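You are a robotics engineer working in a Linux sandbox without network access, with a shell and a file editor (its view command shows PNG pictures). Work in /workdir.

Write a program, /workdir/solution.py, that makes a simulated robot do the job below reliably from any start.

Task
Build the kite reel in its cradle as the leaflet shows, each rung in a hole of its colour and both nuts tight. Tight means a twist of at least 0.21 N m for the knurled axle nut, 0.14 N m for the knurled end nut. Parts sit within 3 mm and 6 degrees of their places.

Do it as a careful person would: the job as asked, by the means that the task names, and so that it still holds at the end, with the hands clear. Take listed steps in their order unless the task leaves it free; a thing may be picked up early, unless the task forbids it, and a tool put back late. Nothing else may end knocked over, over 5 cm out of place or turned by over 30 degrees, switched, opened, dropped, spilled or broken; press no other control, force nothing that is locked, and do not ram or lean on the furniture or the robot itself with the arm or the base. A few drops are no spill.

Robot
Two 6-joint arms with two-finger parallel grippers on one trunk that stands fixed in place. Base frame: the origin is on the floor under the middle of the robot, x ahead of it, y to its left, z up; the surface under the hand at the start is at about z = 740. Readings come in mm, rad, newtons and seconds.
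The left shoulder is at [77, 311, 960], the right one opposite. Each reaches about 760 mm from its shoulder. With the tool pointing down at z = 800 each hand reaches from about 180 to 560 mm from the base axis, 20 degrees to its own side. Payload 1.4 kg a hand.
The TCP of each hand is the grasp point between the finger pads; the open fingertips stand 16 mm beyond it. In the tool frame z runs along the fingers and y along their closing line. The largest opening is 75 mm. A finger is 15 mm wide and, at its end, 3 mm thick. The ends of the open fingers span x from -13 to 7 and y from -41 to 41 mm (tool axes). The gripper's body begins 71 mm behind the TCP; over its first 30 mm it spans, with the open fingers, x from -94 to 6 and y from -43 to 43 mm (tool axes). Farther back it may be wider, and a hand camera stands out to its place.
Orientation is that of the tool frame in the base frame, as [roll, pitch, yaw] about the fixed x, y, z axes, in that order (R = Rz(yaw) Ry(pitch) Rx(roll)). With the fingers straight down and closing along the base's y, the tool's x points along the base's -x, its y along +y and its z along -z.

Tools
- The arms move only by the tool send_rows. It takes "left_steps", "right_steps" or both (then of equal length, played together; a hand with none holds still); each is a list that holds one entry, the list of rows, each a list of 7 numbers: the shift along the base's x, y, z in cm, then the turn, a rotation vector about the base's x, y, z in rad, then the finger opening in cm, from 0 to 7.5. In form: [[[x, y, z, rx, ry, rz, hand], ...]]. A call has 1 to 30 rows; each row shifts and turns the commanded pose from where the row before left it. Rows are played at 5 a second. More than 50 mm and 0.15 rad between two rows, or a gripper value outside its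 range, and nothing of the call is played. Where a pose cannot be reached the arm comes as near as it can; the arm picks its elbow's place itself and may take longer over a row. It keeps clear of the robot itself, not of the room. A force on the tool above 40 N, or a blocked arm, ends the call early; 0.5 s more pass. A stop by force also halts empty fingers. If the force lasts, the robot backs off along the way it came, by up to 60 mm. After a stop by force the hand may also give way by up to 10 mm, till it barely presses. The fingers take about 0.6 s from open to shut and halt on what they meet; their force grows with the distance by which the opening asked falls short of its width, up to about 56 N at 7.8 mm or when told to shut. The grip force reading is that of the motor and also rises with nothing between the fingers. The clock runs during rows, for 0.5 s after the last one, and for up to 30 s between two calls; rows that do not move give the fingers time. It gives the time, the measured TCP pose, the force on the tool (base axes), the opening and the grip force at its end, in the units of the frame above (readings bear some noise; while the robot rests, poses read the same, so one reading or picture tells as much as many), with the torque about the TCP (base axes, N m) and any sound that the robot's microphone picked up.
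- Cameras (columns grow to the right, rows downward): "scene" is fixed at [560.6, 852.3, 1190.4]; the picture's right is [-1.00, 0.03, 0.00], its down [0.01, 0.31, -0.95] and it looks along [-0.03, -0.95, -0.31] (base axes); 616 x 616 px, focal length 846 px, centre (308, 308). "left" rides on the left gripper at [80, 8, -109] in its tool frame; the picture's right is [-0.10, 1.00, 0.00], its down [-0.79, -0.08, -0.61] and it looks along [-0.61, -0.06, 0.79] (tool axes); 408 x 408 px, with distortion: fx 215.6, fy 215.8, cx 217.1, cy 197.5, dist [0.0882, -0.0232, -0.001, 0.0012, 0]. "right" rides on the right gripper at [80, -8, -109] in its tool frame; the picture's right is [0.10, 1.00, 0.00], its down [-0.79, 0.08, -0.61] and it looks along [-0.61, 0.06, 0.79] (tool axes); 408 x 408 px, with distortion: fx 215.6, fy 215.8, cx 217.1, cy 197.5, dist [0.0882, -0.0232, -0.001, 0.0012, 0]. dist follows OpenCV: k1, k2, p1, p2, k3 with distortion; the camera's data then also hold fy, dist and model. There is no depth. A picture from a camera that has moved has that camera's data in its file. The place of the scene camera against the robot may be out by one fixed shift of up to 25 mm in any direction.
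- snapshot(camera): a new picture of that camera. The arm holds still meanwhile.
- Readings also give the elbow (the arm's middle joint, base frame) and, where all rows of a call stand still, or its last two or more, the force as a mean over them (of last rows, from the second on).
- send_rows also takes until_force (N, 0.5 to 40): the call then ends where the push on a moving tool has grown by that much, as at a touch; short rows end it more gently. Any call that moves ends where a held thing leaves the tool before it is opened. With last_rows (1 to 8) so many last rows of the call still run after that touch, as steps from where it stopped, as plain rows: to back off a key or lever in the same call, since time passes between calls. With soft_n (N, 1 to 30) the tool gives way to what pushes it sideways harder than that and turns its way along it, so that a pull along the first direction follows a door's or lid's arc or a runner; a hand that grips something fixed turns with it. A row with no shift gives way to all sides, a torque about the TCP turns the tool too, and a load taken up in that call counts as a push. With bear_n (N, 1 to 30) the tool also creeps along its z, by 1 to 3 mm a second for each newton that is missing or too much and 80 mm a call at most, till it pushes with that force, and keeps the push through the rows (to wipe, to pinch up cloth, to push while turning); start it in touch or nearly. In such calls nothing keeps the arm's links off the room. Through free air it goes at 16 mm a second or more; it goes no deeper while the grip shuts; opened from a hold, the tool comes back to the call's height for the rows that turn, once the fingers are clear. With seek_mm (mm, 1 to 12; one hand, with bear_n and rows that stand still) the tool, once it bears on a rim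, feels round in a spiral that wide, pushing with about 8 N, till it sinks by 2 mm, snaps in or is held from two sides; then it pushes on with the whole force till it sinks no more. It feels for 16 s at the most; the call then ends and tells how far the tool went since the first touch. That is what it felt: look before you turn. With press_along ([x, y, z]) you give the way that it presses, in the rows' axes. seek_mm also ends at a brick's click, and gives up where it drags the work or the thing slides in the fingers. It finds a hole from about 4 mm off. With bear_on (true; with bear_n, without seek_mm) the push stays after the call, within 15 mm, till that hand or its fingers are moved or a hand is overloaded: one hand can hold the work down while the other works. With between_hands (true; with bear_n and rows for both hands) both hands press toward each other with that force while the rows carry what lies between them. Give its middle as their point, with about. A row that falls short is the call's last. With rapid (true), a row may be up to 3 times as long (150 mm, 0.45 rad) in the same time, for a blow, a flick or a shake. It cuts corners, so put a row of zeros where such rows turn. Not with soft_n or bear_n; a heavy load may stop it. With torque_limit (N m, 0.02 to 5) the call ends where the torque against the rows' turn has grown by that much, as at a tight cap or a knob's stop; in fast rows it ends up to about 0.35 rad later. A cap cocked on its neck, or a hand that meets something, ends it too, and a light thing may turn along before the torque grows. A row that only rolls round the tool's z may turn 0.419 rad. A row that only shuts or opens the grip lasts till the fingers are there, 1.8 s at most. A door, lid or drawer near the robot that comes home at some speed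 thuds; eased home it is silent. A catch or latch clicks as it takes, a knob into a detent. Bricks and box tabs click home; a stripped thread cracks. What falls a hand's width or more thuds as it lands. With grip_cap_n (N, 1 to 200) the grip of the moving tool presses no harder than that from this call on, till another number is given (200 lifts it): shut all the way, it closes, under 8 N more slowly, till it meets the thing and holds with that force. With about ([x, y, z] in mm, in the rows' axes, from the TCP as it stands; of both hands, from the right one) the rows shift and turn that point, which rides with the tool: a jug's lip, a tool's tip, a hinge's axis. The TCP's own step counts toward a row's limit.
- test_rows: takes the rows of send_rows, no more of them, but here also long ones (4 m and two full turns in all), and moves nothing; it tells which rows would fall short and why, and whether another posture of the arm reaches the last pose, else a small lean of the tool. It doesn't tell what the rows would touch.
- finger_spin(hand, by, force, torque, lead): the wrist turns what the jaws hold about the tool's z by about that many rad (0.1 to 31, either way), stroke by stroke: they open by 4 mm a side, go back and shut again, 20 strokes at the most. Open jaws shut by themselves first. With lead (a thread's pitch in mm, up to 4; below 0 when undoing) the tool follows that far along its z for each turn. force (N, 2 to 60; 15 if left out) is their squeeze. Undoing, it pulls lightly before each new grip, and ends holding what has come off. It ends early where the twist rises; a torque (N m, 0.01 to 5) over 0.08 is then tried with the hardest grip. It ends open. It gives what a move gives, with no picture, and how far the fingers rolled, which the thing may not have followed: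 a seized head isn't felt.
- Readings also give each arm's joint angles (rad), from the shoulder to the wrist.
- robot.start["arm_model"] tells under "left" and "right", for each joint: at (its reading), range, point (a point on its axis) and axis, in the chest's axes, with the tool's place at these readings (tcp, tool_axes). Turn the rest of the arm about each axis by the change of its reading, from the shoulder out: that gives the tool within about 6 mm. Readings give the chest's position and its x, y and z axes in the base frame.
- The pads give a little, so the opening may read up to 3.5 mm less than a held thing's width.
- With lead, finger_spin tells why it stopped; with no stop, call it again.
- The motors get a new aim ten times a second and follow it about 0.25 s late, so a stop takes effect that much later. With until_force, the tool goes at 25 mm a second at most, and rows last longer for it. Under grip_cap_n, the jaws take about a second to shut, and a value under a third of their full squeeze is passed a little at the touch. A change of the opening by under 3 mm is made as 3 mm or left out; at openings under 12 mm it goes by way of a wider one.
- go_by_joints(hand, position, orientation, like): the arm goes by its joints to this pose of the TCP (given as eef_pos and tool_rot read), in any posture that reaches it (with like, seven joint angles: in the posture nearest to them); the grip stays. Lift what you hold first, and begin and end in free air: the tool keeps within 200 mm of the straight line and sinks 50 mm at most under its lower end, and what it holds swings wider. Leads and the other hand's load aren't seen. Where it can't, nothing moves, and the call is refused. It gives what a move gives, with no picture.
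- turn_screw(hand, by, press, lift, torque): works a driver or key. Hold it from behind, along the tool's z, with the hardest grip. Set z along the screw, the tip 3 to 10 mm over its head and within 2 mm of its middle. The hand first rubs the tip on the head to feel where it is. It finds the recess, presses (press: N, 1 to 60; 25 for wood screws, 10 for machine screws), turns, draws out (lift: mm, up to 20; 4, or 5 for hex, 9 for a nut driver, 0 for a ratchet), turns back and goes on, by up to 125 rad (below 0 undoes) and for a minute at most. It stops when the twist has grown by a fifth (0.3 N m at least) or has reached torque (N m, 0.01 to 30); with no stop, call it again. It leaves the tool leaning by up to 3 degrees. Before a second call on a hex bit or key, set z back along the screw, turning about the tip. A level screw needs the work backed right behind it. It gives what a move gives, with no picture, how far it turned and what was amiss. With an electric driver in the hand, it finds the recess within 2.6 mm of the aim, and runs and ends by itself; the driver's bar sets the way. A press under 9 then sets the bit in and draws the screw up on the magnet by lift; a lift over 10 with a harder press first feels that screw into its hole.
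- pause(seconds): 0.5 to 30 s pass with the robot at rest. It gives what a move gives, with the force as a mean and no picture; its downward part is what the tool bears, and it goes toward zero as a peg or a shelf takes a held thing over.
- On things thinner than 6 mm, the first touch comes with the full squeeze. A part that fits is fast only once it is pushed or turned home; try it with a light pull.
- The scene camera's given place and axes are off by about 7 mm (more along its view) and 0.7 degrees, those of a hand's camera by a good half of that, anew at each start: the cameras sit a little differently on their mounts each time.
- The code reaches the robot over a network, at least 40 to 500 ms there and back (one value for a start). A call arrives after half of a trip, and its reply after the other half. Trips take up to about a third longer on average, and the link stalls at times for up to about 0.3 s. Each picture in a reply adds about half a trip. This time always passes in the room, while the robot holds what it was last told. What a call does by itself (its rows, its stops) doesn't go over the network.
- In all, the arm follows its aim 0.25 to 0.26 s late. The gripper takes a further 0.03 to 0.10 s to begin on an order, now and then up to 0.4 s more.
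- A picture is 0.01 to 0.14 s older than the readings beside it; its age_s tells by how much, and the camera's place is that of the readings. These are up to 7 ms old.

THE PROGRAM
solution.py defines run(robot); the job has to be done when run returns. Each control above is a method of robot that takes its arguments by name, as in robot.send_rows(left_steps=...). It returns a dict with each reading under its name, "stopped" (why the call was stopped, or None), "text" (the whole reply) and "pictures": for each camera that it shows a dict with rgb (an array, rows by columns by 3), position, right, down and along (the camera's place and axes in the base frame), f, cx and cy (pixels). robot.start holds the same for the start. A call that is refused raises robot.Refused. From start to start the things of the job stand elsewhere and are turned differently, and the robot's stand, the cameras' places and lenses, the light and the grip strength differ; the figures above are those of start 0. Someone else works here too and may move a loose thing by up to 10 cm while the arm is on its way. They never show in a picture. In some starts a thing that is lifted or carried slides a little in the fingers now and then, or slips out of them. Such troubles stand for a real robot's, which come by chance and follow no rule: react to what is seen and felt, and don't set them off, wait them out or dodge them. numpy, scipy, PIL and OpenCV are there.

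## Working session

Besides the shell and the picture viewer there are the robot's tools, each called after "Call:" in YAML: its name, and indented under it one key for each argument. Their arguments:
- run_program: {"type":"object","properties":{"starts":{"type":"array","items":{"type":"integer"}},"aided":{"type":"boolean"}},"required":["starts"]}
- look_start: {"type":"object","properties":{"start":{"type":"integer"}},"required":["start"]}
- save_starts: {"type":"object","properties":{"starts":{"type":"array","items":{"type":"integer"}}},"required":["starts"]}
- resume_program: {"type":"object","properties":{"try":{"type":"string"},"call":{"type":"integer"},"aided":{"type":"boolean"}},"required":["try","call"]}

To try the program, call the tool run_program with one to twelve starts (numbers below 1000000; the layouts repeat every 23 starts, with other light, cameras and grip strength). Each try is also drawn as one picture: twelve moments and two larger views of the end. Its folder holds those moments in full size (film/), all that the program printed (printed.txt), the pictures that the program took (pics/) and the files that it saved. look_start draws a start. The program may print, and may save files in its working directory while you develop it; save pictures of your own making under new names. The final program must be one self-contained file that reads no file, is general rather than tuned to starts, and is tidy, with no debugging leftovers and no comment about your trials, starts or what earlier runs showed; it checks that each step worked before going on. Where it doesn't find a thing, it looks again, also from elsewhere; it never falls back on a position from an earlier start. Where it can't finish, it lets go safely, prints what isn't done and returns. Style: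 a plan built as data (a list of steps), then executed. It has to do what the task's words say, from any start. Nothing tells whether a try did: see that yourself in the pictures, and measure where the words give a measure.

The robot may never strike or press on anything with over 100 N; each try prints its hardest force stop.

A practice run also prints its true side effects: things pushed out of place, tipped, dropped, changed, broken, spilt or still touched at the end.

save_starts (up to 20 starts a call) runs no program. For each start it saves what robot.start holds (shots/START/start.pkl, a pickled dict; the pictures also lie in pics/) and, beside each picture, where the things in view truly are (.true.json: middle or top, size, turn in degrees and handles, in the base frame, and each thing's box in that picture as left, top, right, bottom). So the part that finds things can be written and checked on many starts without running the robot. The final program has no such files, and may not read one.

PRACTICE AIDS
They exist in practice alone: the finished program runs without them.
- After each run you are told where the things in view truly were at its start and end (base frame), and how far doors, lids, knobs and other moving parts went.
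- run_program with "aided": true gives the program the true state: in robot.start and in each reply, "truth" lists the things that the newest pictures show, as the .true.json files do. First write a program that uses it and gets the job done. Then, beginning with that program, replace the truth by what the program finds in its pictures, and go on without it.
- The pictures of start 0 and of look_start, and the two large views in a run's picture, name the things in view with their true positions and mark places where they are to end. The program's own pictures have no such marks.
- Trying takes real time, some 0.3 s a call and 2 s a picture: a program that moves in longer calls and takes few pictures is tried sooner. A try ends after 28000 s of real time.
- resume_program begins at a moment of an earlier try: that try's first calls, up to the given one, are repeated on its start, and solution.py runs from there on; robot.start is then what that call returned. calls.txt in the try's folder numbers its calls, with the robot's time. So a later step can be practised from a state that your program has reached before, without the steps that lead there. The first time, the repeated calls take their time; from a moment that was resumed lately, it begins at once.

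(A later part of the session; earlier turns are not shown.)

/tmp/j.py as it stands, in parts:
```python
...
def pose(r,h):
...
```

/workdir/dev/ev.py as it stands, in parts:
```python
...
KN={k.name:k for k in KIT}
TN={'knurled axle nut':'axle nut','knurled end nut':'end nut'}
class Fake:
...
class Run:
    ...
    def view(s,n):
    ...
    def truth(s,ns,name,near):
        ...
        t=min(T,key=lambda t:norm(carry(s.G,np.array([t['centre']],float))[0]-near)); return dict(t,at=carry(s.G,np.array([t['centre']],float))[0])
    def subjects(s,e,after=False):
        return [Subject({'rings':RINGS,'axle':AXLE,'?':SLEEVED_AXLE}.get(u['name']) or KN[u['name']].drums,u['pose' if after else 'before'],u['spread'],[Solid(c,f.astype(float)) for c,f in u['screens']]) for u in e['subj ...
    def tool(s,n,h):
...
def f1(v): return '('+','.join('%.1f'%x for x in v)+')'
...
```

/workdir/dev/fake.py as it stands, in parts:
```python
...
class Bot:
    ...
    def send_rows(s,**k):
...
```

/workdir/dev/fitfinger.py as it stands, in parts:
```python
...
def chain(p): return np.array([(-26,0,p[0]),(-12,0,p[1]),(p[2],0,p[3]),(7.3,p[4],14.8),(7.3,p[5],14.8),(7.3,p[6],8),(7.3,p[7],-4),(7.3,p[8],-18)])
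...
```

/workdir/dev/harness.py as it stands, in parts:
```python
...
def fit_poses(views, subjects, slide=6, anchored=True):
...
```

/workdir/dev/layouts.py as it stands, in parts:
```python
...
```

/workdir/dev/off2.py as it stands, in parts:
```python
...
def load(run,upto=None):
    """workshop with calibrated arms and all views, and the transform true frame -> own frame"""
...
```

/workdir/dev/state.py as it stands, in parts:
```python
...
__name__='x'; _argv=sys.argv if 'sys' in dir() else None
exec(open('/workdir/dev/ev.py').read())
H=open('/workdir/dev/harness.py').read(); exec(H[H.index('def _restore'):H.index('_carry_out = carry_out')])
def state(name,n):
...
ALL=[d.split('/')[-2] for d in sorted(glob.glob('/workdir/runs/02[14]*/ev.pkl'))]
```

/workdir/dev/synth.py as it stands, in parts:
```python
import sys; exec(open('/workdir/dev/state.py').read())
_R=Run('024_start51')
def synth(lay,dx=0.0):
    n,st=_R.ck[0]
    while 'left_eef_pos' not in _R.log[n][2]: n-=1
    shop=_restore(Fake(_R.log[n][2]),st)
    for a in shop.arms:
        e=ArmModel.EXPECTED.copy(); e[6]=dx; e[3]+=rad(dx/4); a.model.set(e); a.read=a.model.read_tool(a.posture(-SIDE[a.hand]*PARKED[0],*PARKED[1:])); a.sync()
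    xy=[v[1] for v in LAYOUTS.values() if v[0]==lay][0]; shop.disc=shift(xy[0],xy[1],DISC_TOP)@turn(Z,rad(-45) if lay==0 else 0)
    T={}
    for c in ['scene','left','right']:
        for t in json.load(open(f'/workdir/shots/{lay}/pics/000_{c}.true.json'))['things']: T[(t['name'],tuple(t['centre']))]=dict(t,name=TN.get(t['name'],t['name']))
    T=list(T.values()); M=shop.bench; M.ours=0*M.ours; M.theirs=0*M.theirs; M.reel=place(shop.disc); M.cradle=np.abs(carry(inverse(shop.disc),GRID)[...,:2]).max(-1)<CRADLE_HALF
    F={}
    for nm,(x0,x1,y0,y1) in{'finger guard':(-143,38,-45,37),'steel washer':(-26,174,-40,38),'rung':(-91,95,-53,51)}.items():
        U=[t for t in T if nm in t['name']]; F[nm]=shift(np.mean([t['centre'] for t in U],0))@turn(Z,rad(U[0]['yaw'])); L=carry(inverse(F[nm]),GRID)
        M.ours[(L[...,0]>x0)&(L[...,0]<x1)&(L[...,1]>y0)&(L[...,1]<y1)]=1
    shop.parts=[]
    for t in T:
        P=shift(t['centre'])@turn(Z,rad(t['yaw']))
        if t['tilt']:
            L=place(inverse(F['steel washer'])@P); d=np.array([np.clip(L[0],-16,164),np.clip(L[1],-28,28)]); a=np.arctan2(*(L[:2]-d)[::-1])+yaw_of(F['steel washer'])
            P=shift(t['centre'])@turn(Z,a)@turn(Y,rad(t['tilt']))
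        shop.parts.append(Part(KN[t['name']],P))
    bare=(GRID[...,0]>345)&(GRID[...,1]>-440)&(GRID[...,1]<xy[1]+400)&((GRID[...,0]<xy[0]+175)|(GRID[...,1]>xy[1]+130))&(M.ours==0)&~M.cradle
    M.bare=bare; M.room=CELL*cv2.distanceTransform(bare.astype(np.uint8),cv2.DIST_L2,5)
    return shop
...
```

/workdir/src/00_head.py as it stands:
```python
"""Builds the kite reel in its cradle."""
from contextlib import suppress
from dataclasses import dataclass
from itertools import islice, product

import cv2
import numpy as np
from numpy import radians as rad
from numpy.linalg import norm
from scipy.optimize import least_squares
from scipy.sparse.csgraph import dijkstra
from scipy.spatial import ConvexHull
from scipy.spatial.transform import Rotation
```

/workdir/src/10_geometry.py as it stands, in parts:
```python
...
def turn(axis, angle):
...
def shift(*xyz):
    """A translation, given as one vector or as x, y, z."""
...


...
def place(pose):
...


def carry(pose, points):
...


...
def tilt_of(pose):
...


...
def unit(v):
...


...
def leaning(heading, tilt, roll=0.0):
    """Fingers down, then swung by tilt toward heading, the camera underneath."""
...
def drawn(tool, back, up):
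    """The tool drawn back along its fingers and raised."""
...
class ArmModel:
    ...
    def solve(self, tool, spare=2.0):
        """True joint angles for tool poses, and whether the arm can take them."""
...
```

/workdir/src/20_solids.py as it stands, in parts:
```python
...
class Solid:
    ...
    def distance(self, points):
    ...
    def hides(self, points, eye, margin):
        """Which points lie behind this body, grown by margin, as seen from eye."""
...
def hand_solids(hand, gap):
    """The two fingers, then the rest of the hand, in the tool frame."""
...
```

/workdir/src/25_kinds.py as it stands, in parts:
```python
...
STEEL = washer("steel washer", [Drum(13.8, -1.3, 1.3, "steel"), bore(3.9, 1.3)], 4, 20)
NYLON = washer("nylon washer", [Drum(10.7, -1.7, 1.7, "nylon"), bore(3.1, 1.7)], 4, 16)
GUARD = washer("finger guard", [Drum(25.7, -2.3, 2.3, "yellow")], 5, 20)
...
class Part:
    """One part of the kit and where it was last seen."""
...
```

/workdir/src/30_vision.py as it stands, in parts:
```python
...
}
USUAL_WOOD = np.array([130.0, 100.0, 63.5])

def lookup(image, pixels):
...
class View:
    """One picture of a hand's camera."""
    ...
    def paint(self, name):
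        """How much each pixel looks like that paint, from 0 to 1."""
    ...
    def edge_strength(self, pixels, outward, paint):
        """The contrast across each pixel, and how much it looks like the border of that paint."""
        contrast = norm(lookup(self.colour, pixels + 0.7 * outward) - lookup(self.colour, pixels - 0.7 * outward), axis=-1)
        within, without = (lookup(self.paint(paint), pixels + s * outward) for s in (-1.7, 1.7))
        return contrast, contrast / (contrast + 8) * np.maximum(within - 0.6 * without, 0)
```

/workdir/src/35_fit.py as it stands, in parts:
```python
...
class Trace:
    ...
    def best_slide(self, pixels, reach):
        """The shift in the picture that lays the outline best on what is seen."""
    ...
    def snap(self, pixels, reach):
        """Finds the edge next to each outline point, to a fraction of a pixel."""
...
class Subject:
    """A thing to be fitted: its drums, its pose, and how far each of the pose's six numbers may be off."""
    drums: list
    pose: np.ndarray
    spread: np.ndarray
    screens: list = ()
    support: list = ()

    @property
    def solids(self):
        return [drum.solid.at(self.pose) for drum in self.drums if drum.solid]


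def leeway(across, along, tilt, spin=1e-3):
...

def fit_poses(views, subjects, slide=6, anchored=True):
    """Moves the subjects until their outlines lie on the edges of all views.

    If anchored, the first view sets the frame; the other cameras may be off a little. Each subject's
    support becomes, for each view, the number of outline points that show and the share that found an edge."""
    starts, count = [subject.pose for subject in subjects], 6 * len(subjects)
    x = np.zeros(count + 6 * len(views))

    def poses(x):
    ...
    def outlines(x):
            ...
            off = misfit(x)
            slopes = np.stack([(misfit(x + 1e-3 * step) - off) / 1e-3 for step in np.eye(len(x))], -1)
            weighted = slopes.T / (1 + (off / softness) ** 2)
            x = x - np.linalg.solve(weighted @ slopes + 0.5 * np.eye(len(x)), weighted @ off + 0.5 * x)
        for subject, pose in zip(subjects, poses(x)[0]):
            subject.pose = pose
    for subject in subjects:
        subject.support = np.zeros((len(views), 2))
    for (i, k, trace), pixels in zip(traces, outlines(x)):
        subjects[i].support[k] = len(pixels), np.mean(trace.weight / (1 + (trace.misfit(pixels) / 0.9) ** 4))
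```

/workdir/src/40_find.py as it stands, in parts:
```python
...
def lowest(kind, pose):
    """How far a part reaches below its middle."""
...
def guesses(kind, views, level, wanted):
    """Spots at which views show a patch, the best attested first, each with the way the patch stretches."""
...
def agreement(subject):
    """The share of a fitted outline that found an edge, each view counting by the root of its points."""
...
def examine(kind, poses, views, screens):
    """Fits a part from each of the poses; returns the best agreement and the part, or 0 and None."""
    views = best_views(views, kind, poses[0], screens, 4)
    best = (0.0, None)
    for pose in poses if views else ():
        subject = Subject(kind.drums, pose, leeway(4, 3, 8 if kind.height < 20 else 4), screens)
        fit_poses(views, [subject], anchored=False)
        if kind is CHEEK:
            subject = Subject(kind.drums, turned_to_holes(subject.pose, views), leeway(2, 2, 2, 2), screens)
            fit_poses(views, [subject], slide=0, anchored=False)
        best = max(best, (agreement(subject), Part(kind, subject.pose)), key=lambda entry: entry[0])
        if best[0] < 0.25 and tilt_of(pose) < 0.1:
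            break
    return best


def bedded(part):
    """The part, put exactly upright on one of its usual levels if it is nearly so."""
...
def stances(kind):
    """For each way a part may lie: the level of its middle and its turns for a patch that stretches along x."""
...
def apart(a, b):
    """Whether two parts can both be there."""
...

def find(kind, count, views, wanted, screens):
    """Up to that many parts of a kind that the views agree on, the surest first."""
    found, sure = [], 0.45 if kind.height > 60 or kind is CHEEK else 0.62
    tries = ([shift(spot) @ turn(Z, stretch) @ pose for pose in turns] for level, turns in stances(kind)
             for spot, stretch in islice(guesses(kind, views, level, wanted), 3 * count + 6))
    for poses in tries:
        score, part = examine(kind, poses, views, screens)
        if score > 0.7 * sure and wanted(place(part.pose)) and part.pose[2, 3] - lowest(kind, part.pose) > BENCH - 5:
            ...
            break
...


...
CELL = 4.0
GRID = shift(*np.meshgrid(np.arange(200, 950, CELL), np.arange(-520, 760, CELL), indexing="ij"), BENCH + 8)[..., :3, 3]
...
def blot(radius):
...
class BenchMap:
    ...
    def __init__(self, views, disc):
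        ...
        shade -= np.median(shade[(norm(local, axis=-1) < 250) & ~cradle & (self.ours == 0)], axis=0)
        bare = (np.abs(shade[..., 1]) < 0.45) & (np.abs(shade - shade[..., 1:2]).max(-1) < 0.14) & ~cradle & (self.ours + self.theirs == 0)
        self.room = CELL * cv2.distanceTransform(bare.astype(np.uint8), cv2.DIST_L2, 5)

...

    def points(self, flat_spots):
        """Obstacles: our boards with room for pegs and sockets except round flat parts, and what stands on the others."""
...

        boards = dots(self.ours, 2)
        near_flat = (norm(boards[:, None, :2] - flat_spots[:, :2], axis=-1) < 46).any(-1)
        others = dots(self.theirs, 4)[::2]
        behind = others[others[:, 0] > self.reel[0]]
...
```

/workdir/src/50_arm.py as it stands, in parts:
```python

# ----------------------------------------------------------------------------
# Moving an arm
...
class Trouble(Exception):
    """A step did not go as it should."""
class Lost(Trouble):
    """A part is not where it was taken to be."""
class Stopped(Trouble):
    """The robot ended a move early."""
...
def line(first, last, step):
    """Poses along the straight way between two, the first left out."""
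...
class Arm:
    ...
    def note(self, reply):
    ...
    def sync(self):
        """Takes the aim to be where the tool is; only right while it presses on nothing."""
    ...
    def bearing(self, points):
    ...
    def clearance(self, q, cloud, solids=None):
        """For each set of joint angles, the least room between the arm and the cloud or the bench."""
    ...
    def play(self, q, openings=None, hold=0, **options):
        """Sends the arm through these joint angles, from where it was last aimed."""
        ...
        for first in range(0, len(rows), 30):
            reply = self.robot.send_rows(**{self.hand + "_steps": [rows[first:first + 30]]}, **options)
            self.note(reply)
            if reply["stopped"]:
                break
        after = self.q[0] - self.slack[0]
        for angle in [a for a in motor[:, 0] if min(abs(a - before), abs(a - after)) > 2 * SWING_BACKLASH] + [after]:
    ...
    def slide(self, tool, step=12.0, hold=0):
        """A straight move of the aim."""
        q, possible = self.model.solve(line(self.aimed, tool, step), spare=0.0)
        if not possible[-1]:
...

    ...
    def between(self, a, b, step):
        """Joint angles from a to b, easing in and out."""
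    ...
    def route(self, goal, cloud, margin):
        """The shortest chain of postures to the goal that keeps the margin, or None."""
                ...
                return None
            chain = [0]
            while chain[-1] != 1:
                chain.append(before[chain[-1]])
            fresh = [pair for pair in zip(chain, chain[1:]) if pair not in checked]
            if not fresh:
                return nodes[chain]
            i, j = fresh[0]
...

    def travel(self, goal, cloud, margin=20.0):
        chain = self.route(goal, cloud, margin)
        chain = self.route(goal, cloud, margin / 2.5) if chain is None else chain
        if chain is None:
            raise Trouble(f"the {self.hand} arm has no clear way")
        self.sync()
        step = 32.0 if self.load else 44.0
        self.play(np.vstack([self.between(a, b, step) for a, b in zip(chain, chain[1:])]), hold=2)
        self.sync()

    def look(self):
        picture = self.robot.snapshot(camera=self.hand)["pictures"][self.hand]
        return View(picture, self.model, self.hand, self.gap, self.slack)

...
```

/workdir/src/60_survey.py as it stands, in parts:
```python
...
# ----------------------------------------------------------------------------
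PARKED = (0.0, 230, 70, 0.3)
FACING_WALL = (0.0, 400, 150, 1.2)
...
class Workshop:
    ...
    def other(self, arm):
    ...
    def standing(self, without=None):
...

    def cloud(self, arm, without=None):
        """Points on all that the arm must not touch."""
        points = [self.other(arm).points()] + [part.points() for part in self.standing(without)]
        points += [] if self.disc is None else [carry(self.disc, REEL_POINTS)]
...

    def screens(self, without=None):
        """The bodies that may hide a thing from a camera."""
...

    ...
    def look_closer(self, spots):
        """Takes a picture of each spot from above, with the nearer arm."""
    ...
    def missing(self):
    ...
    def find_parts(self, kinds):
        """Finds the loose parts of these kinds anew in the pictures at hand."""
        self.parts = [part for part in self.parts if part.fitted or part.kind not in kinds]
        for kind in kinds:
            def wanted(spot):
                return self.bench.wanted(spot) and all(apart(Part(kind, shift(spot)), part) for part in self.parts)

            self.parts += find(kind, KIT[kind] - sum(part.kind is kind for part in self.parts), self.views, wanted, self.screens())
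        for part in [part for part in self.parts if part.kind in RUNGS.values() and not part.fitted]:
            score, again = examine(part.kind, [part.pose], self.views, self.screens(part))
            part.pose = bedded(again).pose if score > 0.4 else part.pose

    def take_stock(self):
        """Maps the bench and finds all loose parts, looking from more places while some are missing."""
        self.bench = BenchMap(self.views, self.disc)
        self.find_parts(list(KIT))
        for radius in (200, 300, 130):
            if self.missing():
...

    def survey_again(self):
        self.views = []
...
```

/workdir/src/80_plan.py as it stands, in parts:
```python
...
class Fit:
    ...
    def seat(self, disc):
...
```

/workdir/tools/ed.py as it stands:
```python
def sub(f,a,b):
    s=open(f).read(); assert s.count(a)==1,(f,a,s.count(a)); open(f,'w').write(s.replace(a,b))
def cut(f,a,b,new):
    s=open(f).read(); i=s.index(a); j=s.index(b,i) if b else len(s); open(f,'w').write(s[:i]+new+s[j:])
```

```bash
cd /workdir; cat > /tmp/c.py <<'E'
import sys; exec(open('/workdir/dev/state.py').read())
def es(self, pixels, outward, paint):
    contrast = norm(lookup(self.colour, pixels + 0.7 * outward) - lookup(self.colour, pixels - 0.7 * outward), axis=-1)
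    within, without = (lookup(self.paint(paint), pixels + s * outward) for s in (-1.7, 1.7))
    return contrast, contrast / (contrast + 8) * np.maximum(within - 0.6 * without, FLOOR*(paint in SHINY))
View.edge_strength=es
for nm,SHINY in(('steel washer',('steel',)),('nylon washer',('nylon',)),('axle nut',('brass',))):
  for name in ALL:
    r=Run(name)
    for e in [e for e in r.ev if e['what']=='fit' and e['fn']=='recheck' and e['subjects'][0]['name']==nm and e['subjects'][0]['before'][2,3]<800][:2]:
        V=[r.view(n) for n in e['views']]; out=[]
        for FLOOR in(0,0.25,0.4):
            S=r.subjects(e); fit_poses(V,S,slide=9); t=r.truth(e['views'],nm,place(S[0].pose))
            S2=r.subjects(e); S2[0].pose=shift(0,40,0)@S2[0].pose; fit_poses(V,S2,slide=9)
            out.append('%.2f%s no%.2f'%(agreement(S[0]),f1(place(S[0].pose)-t['at']) if t else '',agreement(S2[0])))
        print(nm[:5],name[9:],len(V),' | '.join(out))
E
python /tmp/c.py
```

```text
Traceback (most recent call last):
  File "/tmp/c.py", line 13, in <module>
    S=r.subjects(e); fit_poses(V,S,slide=9); t=r.truth(e['views'],nm,place(S[0].pose))
                     ~~~~~~~~~^^^^^^^^^^^^^
  File "/workdir/src/35_fit.py", line 210, in fit_poses
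    for (_, _, trace), pixels in zip(traces, outlines(x)):
                                             ~~~~~~~~^^^
  File "/workdir/src/35_fit.py", line 199, in outlines
    things, cameras = poses(x)
                      ~~~~~^^^
  File "/workdir/src/35_fit.py", line 196, in poses
    return [start @ nudge(s.spread @ off) for s, start, off in zip(subjects, starts, x.reshape(-1, 6))], cameras
                    ~~~~~^^^^^^^^^^^^^^^^
  File "/workdir/src/10_geometry.py", line 34, in nudge
    m = shift(six[:3])
              ~~~^^^^
IndexError: invalid index to scalar variable.
```

```bash
cd /workdir; python - <<'E'
exec(open('/workdir/tools/ed.py').read())
sub('dev/ev.py',"u['pose' if after else 'before'],u['spread'],","u['pose' if after else 'before'],u['spread'] if np.ndim(u['spread'])==2 else np.diag(u['spread']),")
E
python /tmp/c.py
```

```text
steel 31 1 0.49(-0.5,0.5,0.7) no0.07 | 0.56(-0.7,0.3,0.8) no0.11 | 0.65(-1.1,-0.2,1.0) no0.23
steel 31 2 0.62(-0.7,-0.9,-0.2) no0.08 | 0.71(-0.9,-1.2,-0.2) no0.16 | 0.80(-1.1,-1.4,-0.2) no0.34
steel 35 1 0.32(-1.3,1.2,-0.2) no0.06 | 0.43(-1.9,0.9,0.1) no0.15 | 0.59(-2.6,0.5,0.5) no0.24
steel 35 2 0.49(-2.8,1.2,-0.9) no0.14 | 0.60(-3.3,1.0,-0.8) no0.23 | 0.76(-4.0,0.6,-0.7) no0.33
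steel 39 1 0.52(-1.2,1.1,-0.0) no0.08 | 0.55(-1.7,1.0,0.1) no0.11 | 0.65(-2.8,0.6,0.4) no0.15
steel 39 2 0.64(0.1,0.2,2.5) no0.05 | 0.65(-0.5,0.1,2.6) no0.14 | 0.68(-1.9,-0.2,2.7) no0.25
steel 46 1 0.22(4.4,2.9,1.6) no0.08 | 0.37(0.9,2.0,0.7) no0.16 | 0.59(-0.4,1.6,1.3) no0.27
steel 46 1 0.38(-73.3,-68.4,2.3) no0.03 | 0.38(-73.4,-68.4,2.4) no0.04 | 0.39(-73.3,-68.6,2.2) no0.09
steel 51 1 0.50(0.1,2.6,-0.3) no0.10 | 0.56(-2.0,2.0,0.3) no0.15 | 0.69(-3.1,1.7,0.6) no0.22
steel 51 2 0.56(-0.6,-0.1,0.5) no0.07 | 0.67(-2.1,-0.5,0.5) no0.13 | 0.76(-2.9,-0.7,0.5) no0.33
steel 58 1 0.61(-2.6,2.5,0.1) no0.09 | 0.64(-3.0,2.4,0.2) no0.17 | 0.71(-3.3,2.2,0.2) no0.26
steel 58 2 0.66(-3.9,1.1,-0.1) no0.22 | 0.70(-3.9,1.1,-0.2) no0.27 | 0.77(-4.2,1.2,-0.1) no0.33
steel 59 1 0.45(0.2,0.1,-1.1) no0.03 | 0.60(-2.5,-0.3,-0.3) no0.11 | 0.72(-3.2,-0.5,-0.1) no0.19
steel 59 2 0.54(-1.9,-0.4,-1.1) no0.04 | 0.68(-3.2,-0.6,-1.1) no0.11 | 0.80(-3.3,-0.5,-1.1) no0.26
steel 61 1 0.50(0.6,-4.2,1.2) no0.06 | 0.56(-0.7,-2.6,1.7) no0.10 | 0.69(-1.7,-1.5,2.1) no0.17
steel 61 2 0.50(-1.4,-3.0,1.8) no0.06 | 0.59(-2.5,-1.5,1.5) no0.16 | 0.74(-2.5,-1.4,1.1) no0.28
nylon 39 1 0.61(-2.8,-0.3,0.2) no0.00 | 0.61(-2.8,-0.3,0.2) no0.07 | 0.61(-2.8,-0.3,0.2) no0.11
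nylon 39 2 0.74(-3.9,-1.6,-0.1) no0.25 | 0.74(-3.9,-1.6,-0.1) no0.27 | 0.76(-4.0,-1.6,-0.1) no0.36
nylon 51 1 0.60(-1.6,-0.3,0.6) no0.08 | 0.60(-1.6,-0.3,0.6) no0.10 | 0.60(-1.6,-0.3,0.6) no0.14
nylon 51 2 0.68(-2.7,-0.5,0.5) no0.29 | 0.70(-2.9,-0.5,0.5) no0.29 | 0.73(-3.1,-0.4,0.5) no0.29
nylon 58 1 0.60(-2.3,-1.2,-0.3) no0.00 | 0.60(-2.3,-1.2,-0.3) no0.12 | 0.60(-2.3,-1.2,-0.3) no0.28
nylon 58 2 0.66(-3.4,-1.5,-0.9) no0.04 | 0.70(-3.4,-1.1,-1.0) no0.13 | 0.74(-3.5,-1.0,-1.0) no0.32
nylon 59 1 0.72(-2.6,-0.8,-0.5) no0.09 | 0.72(-2.6,-0.8,-0.5) no0.10 | 0.72(-2.6,-0.8,-0.5) no0.15
nylon 59 2 0.78(-2.9,-0.8,-1.4) no0.07 | 0.79(-3.0,-0.8,-1.4) no0.15 | 0.82(-2.9,-0.7,-1.4) no0.29
nylon 61 1 0.60(-1.1,-0.9,0.6) no0.00 | 0.60(-1.1,-0.9,0.6) no0.11 | 0.60(-1.1,-0.9,0.6) no0.22
nylon 61 2 0.68(-2.0,-1.3,-0.8) no0.26 | 0.68(-2.0,-1.5,-0.8) no0.31 | 0.71(-2.5,-1.8,-0.7) no0.40
axle  31 1 0.40(1.5,5.1,1.5) no0.06 | 0.48(1.5,5.3,1.5) no0.08 | 0.56(1.4,5.3,1.5) no0.14
axle  31 2 0.49(1.5,6.2,0.6) no0.24 | 0.54(1.9,6.4,0.6) no0.26 | 0.58(2.1,6.5,0.7) no0.35
axle  35 1 0.46(0.3,4.9,1.0) no0.06 | 0.54(0.6,5.1,1.0) no0.10 | 0.63(0.4,4.8,1.2) no0.24
axle  35 2 0.50(-0.8,2.6,-0.4) no0.16 | 0.54(-0.3,3.3,-0.5) no0.21 | 0.61(-0.3,3.3,-0.5) no0.27
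axle  39 1 0.40(2.6,3.0,0.4) no0.01 | 0.47(2.6,3.1,0.3) no0.03 | 0.58(2.6,3.3,0.2) no0.10
axle  39 2 0.47(1.2,1.4,-0.8) no0.14 | 0.52(1.3,1.5,-0.8) no0.16 | 0.59(1.6,1.8,-0.8) no0.24
axle  51 1 0.65(0.2,3.5,0.8) no0.08 | 0.64(0.4,3.6,0.7) no0.14 | 0.66(0.3,3.6,0.7) no0.23
axle  51 2 0.59(-0.5,1.6,-0.5) no0.04 | 0.65(1.5,2.0,1.3) no0.16 | 0.71(1.3,2.1,1.3) no0.30
axle  58 1 0.43(0.8,5.7,1.2) no0.06 | 0.53(0.8,5.7,1.2) no0.08 | 0.64(0.7,5.7,1.3) no0.23
axle  58 2 0.47(1.0,5.2,-0.2) no0.19 | 0.54(1.0,5.2,-0.3) no0.25 | 0.61(0.9,5.1,-0.3) no0.31
axle  59 1 0.60(1.8,3.5,0.6) no0.00 | 0.60(1.7,3.5,0.6) no0.06 | 0.65(1.7,3.6,0.6) no0.22
axle  59 2 0.55(-0.1,3.0,-1.1) no0.13 | 0.58(0.0,2.9,-1.1) no0.17 | 0.60(0.2,2.9,-1.2) no0.29
axle  61 1 0.44(1.5,4.3,1.1) no0.03 | 0.51(1.6,4.4,1.1) no0.08 | 0.60(1.6,4.3,1.1) no0.14
axle  61 2 0.50(-1.2,2.1,-0.6) no0.14 | 0.55(-1.0,2.2,-0.6) no0.18 | 0.60(-0.8,2.3,-0.6) no0.26
```

```bash
cd /workdir; cp -r src /tmp/src_024; cat > /tmp/e.py <<'E'
exec(open('/workdir/tools/ed.py').read())
# vision
sub('src/30_vision.py','USUAL_WOOD = np.array','SHINY = ("steel", "brass")\nUSUAL_WOOD = np.array')
sub('src/30_vision.py','''how much it looks like the border of that paint."""''','''how much it looks like the border of that paint, which may mirror others."""''')
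sub('src/30_vision.py','np.maximum(within - 0.6 * without, 0)','np.maximum(within - 0.6 * without, 0.25 * (paint in SHINY))')
# fit
sub('src/35_fit.py','''    """A thing to be fitted: its drums, its pose, and how far each of the pose's six numbers may be off."""
    drums: list
    pose: np.ndarray
    spread: np.ndarray
    screens: list = ()
''','''    """A thing to be fitted, how far its pose may be off, what may hide it, and how many pixels to search in each view."""
    drums: list
    pose: np.ndarray
    spread: np.ndarray
    screens: list = ()
    search: tuple = (6,)
''')
sub('src/35_fit.py','def fit_poses(views, subjects, slide=6, anchored=True):','def fit_poses(views, subjects, anchored=True):')
sub('src/35_fit.py','''        for (_, _, trace), pixels in zip(traces, outlines(x)):
            trace.snap(pixels + (trace.best_slide(pixels, slide) if slide and reach > 2 else 0), reach)''',
'''        for (i, k, trace), pixels in zip(traces, outlines(x)):
            search = np.resize(subjects[i].search, len(views))[k] * (reach > 2)
            trace.snap(pixels + (trace.best_slide(pixels, search) if search else 0), reach)''')
# find
sub('src/40_find.py','''leeway(2, 2, 2, 2), screens)
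            fit_poses(views, [subject], slide=0, anchored=False)''','''leeway(2, 2, 2, 2), screens, (0,))
            fit_poses(views, [subject], anchored=False)''')
cut('src/40_find.py','def find(kind','# ------','''def find(kind, count, views, wanted, screens, known):
    """Up to that many parts of a kind that the views agree on, the surest first. Known poses are tried before others."""
    found, sure = [], 0.45 if kind.height > 60 or kind is CHEEK else 0.62
    least = sure if kind in (STEEL, NYLON) else 0.7 * sure
    tries = ([shift(spot) @ turn(Z, stretch) @ pose for pose in turns] for level, turns in stances(kind)
             for spot, stretch in islice(guesses(kind, views, level, wanted), 3 * count + 6))
    for poses in chain(([pose] for pose in known), tries):
        score, part = examine(kind, poses, views, screens)
        if score > least and wanted(place(part.pose)) and part.pose[2, 3] - lowest(kind, part.pose) > BENCH - 5:
            rivals = [entry for entry in found if not apart(part, entry[1])]
            if all(score > other for other, _ in rivals):
                found = sorted([entry for entry in found if entry not in rivals] + [(score, part)], key=lambda entry: -entry[0])
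        if sum(score > sure for score, _ in found) >= count:
            break
    return [bedded(part) for _, part in found[:count]]


''')
sub('src/00_head.py','import islice, product','import chain, islice, product')
sub('src/00_head.py','from dataclasses','from copy import copy\nfrom dataclasses')
cut('src/40_find.py','        bare = (np.abs(shade','    def wanted','''        self.bare = (np.abs(shade[..., 1]) < 0.45) & (np.abs(shade - shade[..., 1:2]).max(-1) < 0.14)

    def note_under(self, parts):
        """The bench is bare under loose parts and their shadows."""
        for part in parts:
            self.bare |= norm((GRID - place(part.pose))[..., :2], axis=-1) < part.kind.radius + 12 + 0.15 * part.kind.height

    def room(self, parts):
        """For each cell of the grid, how far the bare bench round the cradle reaches from it."""
        _, areas = cv2.connectedComponents((self.bare & ~self.cradle & (self.ours + self.theirs == 0)).astype(np.uint8))
        beside = areas[cv2.dilate(self.cradle.astype(np.uint8), blot(40)) > 0]
        room = CELL * cv2.distanceTransform(np.isin(areas, beside[beside > 0]).astype(np.uint8), cv2.DIST_L2, 5)
        for part in parts:
            extent = max(part.kind.radius, part.kind.height / 2 * np.sin(tilt_of(part.pose)))
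            room = np.minimum(room, norm((GRID - place(part.pose))[..., :2], axis=-1) - extent)
        return room

''')
sub('src/40_find.py','def points(self, flat_spots):','def points(self, parts):')
sub('src/40_find.py','''        near_flat = (norm(boards[:, None, :2] - flat_spots[:, :2], axis=-1) < 46).any(-1)
''','''        near_flat = np.zeros(len(boards), bool)
        for part in (part for part in parts if part.kind.height < 20):
            near_flat |= norm((boards - place(part.pose))[:, :2], axis=-1) < part.kind.radius + 31
''')
# arm
sub('src/50_arm.py','''            reply = self.robot.send_rows(**{self.hand + "_steps": [rows[first:first + 30]]}, **options)
            self.note(reply)
            if reply["stopped"]:
                break''','''            reply = self.robot.send_rows(**{self.hand + "_steps": [rows[first:first + 30]]}, **options)
            self.note(reply)
            stopped = reply["stopped"] or ("held back by its reach or by the other arm" if "out of reach" in reply["text"] else "")
            if stopped:
                break''')
sub('src/50_arm.py','''        if reply["stopped"]:
            self.sync()
        if self.load and (self.gap < 0.5 * self.load.kind.width or "left the tool" in str(reply["stopped"])):''','''        if stopped:
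            self.sync()
        if self.load and (self.gap < 0.5 * self.load.kind.width or "left the tool" in stopped):''')
sub('src/50_arm.py','''        if reply["stopped"]:
            raise Stopped(f"the {self.hand} arm was {reply['stopped']}")''','''        if stopped:
            raise Stopped(f"the {self.hand} arm was {stopped.split(';')[0]}")''')
sub('src/50_arm.py','line(self.aimed, tool, step), spare=0.0)','line(self.aimed, tool, step), spare=-3.0)')
sub('src/50_arm.py','''            chain = [0]
            while chain[-1] != 1:
                chain.append(before[chain[-1]])
            fresh = [pair for pair in zip(chain, chain[1:]) if pair not in checked]
            if not fresh:
                return nodes[chain]''','''            way = [0]
            while way[-1] != 1:
                way.append(before[way[-1]])
            fresh = [pair for pair in zip(way, way[1:]) if pair not in checked]
            if not fresh:
                return nodes[way]''')
cut('src/50_arm.py','    def travel(','    def look(','''    def travel(self, goal, cloud, margin=20.0):
        way = self.route(goal, cloud, margin)
        way = self.route(goal, cloud, margin / 2.5) if way is None else way
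        if way is None:
            raise Trouble(f"the {self.hand} arm has no clear way")
        self.sync()
        step = 32.0 if self.load else 44.0
        self.play(np.vstack([self.between(a, b, step) for a, b in zip(way, way[1:])]), hold=2)
        self.sync()
        if norm(place(self.tool) - place(self.model.tool(goal))) > 20:
            raise Stopped(f"the {self.hand} arm did not arrive")

''')
# survey
sub('src/60_survey.py','PARKED = (0.0, 230, 70, 0.3)','PARKED = (-0.45, 230, 70, 0.3)')
cut('src/60_survey.py','        points = [self.other(arm).points()]','    def screens','''        other = self.other(arm).points()
        points = [other, other[other[:, 0] < 380] + [0, 45 * SIDE[arm.hand], 0]] + [part.points() for part in self.standing(without)]
        points += [] if self.disc is None else [carry(self.disc, REEL_POINTS)]
        return np.vstack(points + ([self.bench.points(self.parts)] if self.bench else []))

''')
sub('src/60_survey.py','''    def cloud(self, arm, without=None):
        """Points on all that the arm must not touch."""''','''    def loose(self, kind):
        return [part for part in self.parts if part.kind is kind and not part.fitted]

    def cloud(self, arm, without=None):
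        """Points on all that the arm must not touch, with a wide berth for the other arm's upper part."""''')
cut('src/60_survey.py','''        self.parts = [part for part in self.parts if part.fitted or part.kind not in kinds]''','    def take_stock','''        for kind in kinds:
            def wanted(spot):
                return self.bench.wanted(spot) and all(apart(Part(kind, shift(spot)), part) for part in self.parts)

            known = self.loose(kind)
            self.parts = [part for part in self.parts if part not in known]
            count = KIT[kind] - sum(part.kind is kind for part in self.parts)
            self.parts += find(kind, count, self.views, wanted, self.screens(), [part.pose for part in known]) if count else []
        for part in (part for kind in RUNGS.values() if kind in kinds for part in self.loose(kind)):
            score, again = examine(part.kind, [part.pose], self.views, self.screens(part))
            part.pose = bedded(again).pose if score > 0.4 else part.pose
        self.bench.note_under(part for part in self.parts if not part.fitted)

''')
sub('src/60_survey.py','''    def survey_again(self):''','''    def find_again(self, part):
        """Finds a part anew that has just been moved to about its noted pose."""
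        self.views = []
        self.look_closer([place(part.pose)] * 3)
        self.find_parts([part.kind])
        if part.kind in self.missing():
            raise Lost(f"the {part.kind.name} is not where it was left")

    def survey_again(self):''')
E
python /tmp/e.py
cat > src/70_grips.py <<'E'


# ----------------------------------------------------------------------------
# Choosing grips
# ----------------------------------------------------------------------------
LEAST_ROOM = 1.8
HEADINGS = turn(Z, rad(np.arange(0, 360, 5)))
HOVER = (30, 33)
RETREAT = (55, 8)
STROKE_STEP = rad(7.5)


@dataclass
class Seat:
    """Where a part is to rest, the heights over that at which it may catch, and the marks of the reel to steer by."""
    pose: np.ndarray
    snags: list
    marks: list

    @property
    def rise(self):
        return self.snags[0]


@dataclass
class Choice:
    """A way to take a part: with which arm, the tool's pose in the part's frame, and how wide to open."""
    cost: float
    arm: Arm
    part: Part
    grip: np.ndarray
    opening: float


def grip_pose(kind, tilt, bite, lead):
    tool = leaning(0, rad(tilt))
    return shift(-lead, 0, kind.height / 2 - bite - carry(tool, FINGER.corners)[:, 2].min()) @ tool


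def grips(kind, tilts, bites, leads):
    """Grips in the kind's own frame, each with a cost for being less liked, the cheapest first."""
    ranked = [(i + 3 * j + k, grip_pose(kind, tilt, bite, lead))
              for (i, tilt), (j, bite), (k, lead) in product(enumerate(tilts), enumerate(bites), enumerate(leads))]
    return sorted(ranked, key=lambda entry: entry[0])


def release_height(kind, grip):
    """How far above its seat a part is let go, so that the fingers stay clear of what it will rest on."""
    return max(0.0, 0.5 - kind.height / 2 - carry(grip, FINGER.corners)[:, 2].min())


def way_in(tools):
    """The poses that a hand passes to take a part and lift it."""
    return np.stack([drawn(tools, *way) for way in ((0, 0), (0, 6), (12, 16), HOVER, (0, 30))], -3)


def way_down(tools, rise):
    """The poses that a hand passes to lower a part and leave it."""
    heights = np.linspace(0, rise + 10, int(rise / 35) + 3)
    return np.stack([drawn(tools, 0, up) for up in heights] + [drawn(tools, *RETREAT)], -3)


def strain(arm, ways, cloud, opening):
    """For each way through tool poses, how tight, awkward and stretched it is; infinite where the arm can't follow it."""
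    q, possible = arm.model.solve(ways)
    able, cost = possible.all(-1), np.full(len(ways), np.inf)
    solids = hand_solids(arm.hand, opening)
    if able.any():
        able[able] = arm.clearance(q[able, 0], cloud, solids) > LEAST_ROOM
    if able.any():
        q = q[able]
        room = arm.clearance(q.reshape(-1, 6), cloud, solids).reshape(q.shape[:2])
        tight = np.where(room > LEAST_ROOM, np.maximum(12 - room, 0) ** 2 / 12, np.inf).mean(1)
        cost[able] = tight + 2 * (q[..., 4] ** 2).max(1) + 0.45 / q[..., 2].min(1) ** 2
    return cost


def seating_costs(arm, kind, grip, seat, cloud):
    """The tool's pose on letting go and its strain, for each heading."""
    tools = drawn(seat.pose @ HEADINGS @ grip, 0, release_height(kind, grip))
    return tools, strain(arm, way_down(tools, seat.rise), cloud, kind.width + 12)


def blindness(arm, tools, part, screens):
    """A cost for each tool pose from which other parts hide this one from the hand's camera."""
    eyes = place(np.stack([tools, drawn(tools, *HOVER)]) @ arm.model.mount).reshape(-1, 3)
    near = [solid for solid in screens if solid.distance(place(part.pose)) < 170]
    hidden = np.any([solid.hides(eyes, place(part.pose), 2.0) for solid in near] + [np.zeros(len(eyes), bool)], 0)
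    return 4 * hidden.reshape(2, -1).sum(0)


def choose(shop, parts, seat=None):
    """The easiest way to take one of the parts to the seat, or without a seat just to lift it; None if there is none."""
    kind, best, lowest_cost = parts[0].kind, None, np.inf
    ranked = grips(kind, kind.tilts, kind.bites, kind.leads)
    if seat is None:
        ranked += grips(kind, (35, 20, 5), kind.bites[:2], (4,)) + grips(kind, (72, 77, 82), (10,), (12,))
    clouds = {(arm, part): shop.cloud(arm, part) for arm in shop.arms for part in parts}
    screens = {part: shop.screens(part) for part in parts}
    for (rank, grip), arm in product(ranked, shop.arms):
        onward = None if seat else 0.0
        for part, (narrow, spare) in product(parts, enumerate((18, 10))):
            for flip in (0, np.pi) if kind.reversible and tilt_of(part.pose) > 1 else (0,):
                if rank + 2 * narrow + (2 if onward is None else np.min(onward)) > lowest_cost:
                    continue
                options = turn(X, flip) @ HEADINGS @ grip
                cost = rank + 2 * narrow + strain(arm, way_in(part.pose @ options), clouds[arm, part], kind.width + spare)
                if cost.min() >= lowest_cost:
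                    continue
                if onward is None:
                    onward = seating_costs(arm, kind, grip, seat, clouds[arm, part])[1]
                    onward = np.tile(onward.reshape(kind.turns, -1).min(0), kind.turns)
                cost += onward + blindness(arm, part.pose @ options, part, screens[part])
                if cost.min() < lowest_cost:
                    lowest_cost = cost.min()
                    best = Choice(lowest_cost, arm, part, options[cost.argmin()], kind.width + spare)
    return best


def choose_strokes(shop, nut, travel):
    """The arm and its poses in the nut's frame for turning it clockwise, from the start of a stroke to its end."""
    best, headings = (np.inf, None, None), turn(Z, STROKE_STEP * np.arange(48))
    for arm, (rank, tilt) in product(shop.arms, enumerate((68, 62, 56))):
        options = headings @ grip_pose(nut.kind, tilt, nut.kind.bites[0] + 1, 4.5)
        tools = nut.pose @ options
        ways = np.stack([tools, drawn(tools, 0, -travel), drawn(tools, *HOVER)], -3)
        cost = strain(arm, ways, shop.cloud(arm, nut), nut.kind.width + 12)
        for count in range(6, 15, 2):
            strokes = (np.arange(len(tools))[:, None] - np.arange(count + 1)) % len(tools)
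            total = cost[strokes].max(1) + 0.7 * rank + 90 / count
            if total.min() < best[0]:
                best = (total.min(), arm, options[strokes[total.argmin()]])
    return best[1:]


@dataclass
class Drag:
    """A way to pull a flat part along under the shut fingertips: the tool's first pose and how far to go."""
    arm: Arm
    part: Part
    tool: np.ndarray
    pull: np.ndarray


def touching(arm, spot):
    """Tool poses, rolled as need be to keep the camera up, with the shut fingertips on the spot."""
    sway, tilt, roll = rad(np.array(list(product(range(-60, 61, 10), range(40, 71, 5), range(-105, 106, 15)))).T)
    tools = leaning(arm.bearing(spot) + sway, tilt, roll)
    tips = carry(tools, np.array([(x, y, z) for x, z in ((7.3, 14.8), (-5, 16)) for y in (-3, 3)]))
    return shift(spot - np.c_[tips.mean(1)[:, :2], tips[..., 2].min(1)]) @ tools


def choose_drag(shop, part, seat):
    """A way to pull a flat part to a bare spot from which it can be taken to its seat, or None."""
    kind, middle = part.kind, place(part.pose)
    spots = GRID[::3, ::3].reshape(-1, 3) + [0, 0, kind.height / 2 - 8]
    pulls = (spots - middle)[shop.bench.room(shop.standing(part))[::3, ::3].ravel() > kind.radius + 3]
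    pulls = pulls[(norm(pulls, axis=1) > 30) & (norm(pulls, axis=1) < 130)]
    for arm in sorted(shop.arms, key=lambda arm: norm(middle - place(arm.model.base))):
        cloud, outward = shop.cloud(arm, part), unit((middle - place(arm.model.base)) * [1, 1, 0])
        tools = touching(arm, middle + [0, 0, kind.drums[0].high] - 0.2 * kind.radius * outward)
        cost = strain(arm, np.stack([tools, drawn(tools, 0, 8), drawn(tools, *HOVER)], -3), cloud, 0)
        tools = tools[np.argsort(cost)[:min(30, np.isfinite(cost).sum())]]
        out = norm((middle + pulls - place(arm.model.base))[:, :2], axis=1)
        order = np.argsort(norm(pulls, axis=1) + 3 * np.maximum(out - 680, 0) - 25 * unit(pulls) @ -outward)
        in_the_way = np.vstack([other.points() for other in shop.standing(part)] + [GRID[shop.bench.cradle]])
        failed = np.full((1, 3), np.inf)
        for pull in pulls[order[:80]] if len(tools) else ():
            steps = np.linspace(0, 1, 7)[:, None] * pull
            low = in_the_way[in_the_way[:, 2] < middle[2] + kind.height]
            if norm(failed - pull, axis=1).min() < 20 or norm((low - middle - steps[1:, None])[..., :2], axis=-1).min() < kind.radius:
                continue
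            cost = strain(arm, shift(np.vstack([steps, pull + [0, 0, 30]])) @ tools[:, None], cloud, 0)
            if np.isfinite(cost.min()):
                if choose(shop.supposing(part, shift(middle + pull)), [Part(kind, shift(middle + pull))], seat):
                    return Drag(arm, part, tools[cost.argmin()], pull)
                failed = np.vstack([failed, pull])
    return None
E
python - <<'E'
exec(open('/workdir/tools/ed.py').read())
sub('/workdir/src/70_grips.py','choose(shop.supposing(part, shift(middle + pull)), [Part(kind, shift(middle + pull))], seat)','handy(shop, part, shift(middle + pull), seat)')
sub('/workdir/src/70_grips.py','''def choose_strokes(''','''def handy(shop, part, pose, seat):
    """Whether the part could be taken to its seat if it lay at that pose."""
    moved = Part(part.kind, pose)
    return choose(shop.supposing(part, moved), [moved], seat) is not None


def choose_strokes(''')
sub('/workdir/src/60_survey.py','''    def cloud(self, arm''','''    def supposing(self, part, moved):
        """The workshop as it would be with that part moved."""
        shop = copy(self)
        shop.parts = [moved if each is part else each for each in self.parts]
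        return shop

    def cloud(self, arm''')
E
```

```text
(no output)
```

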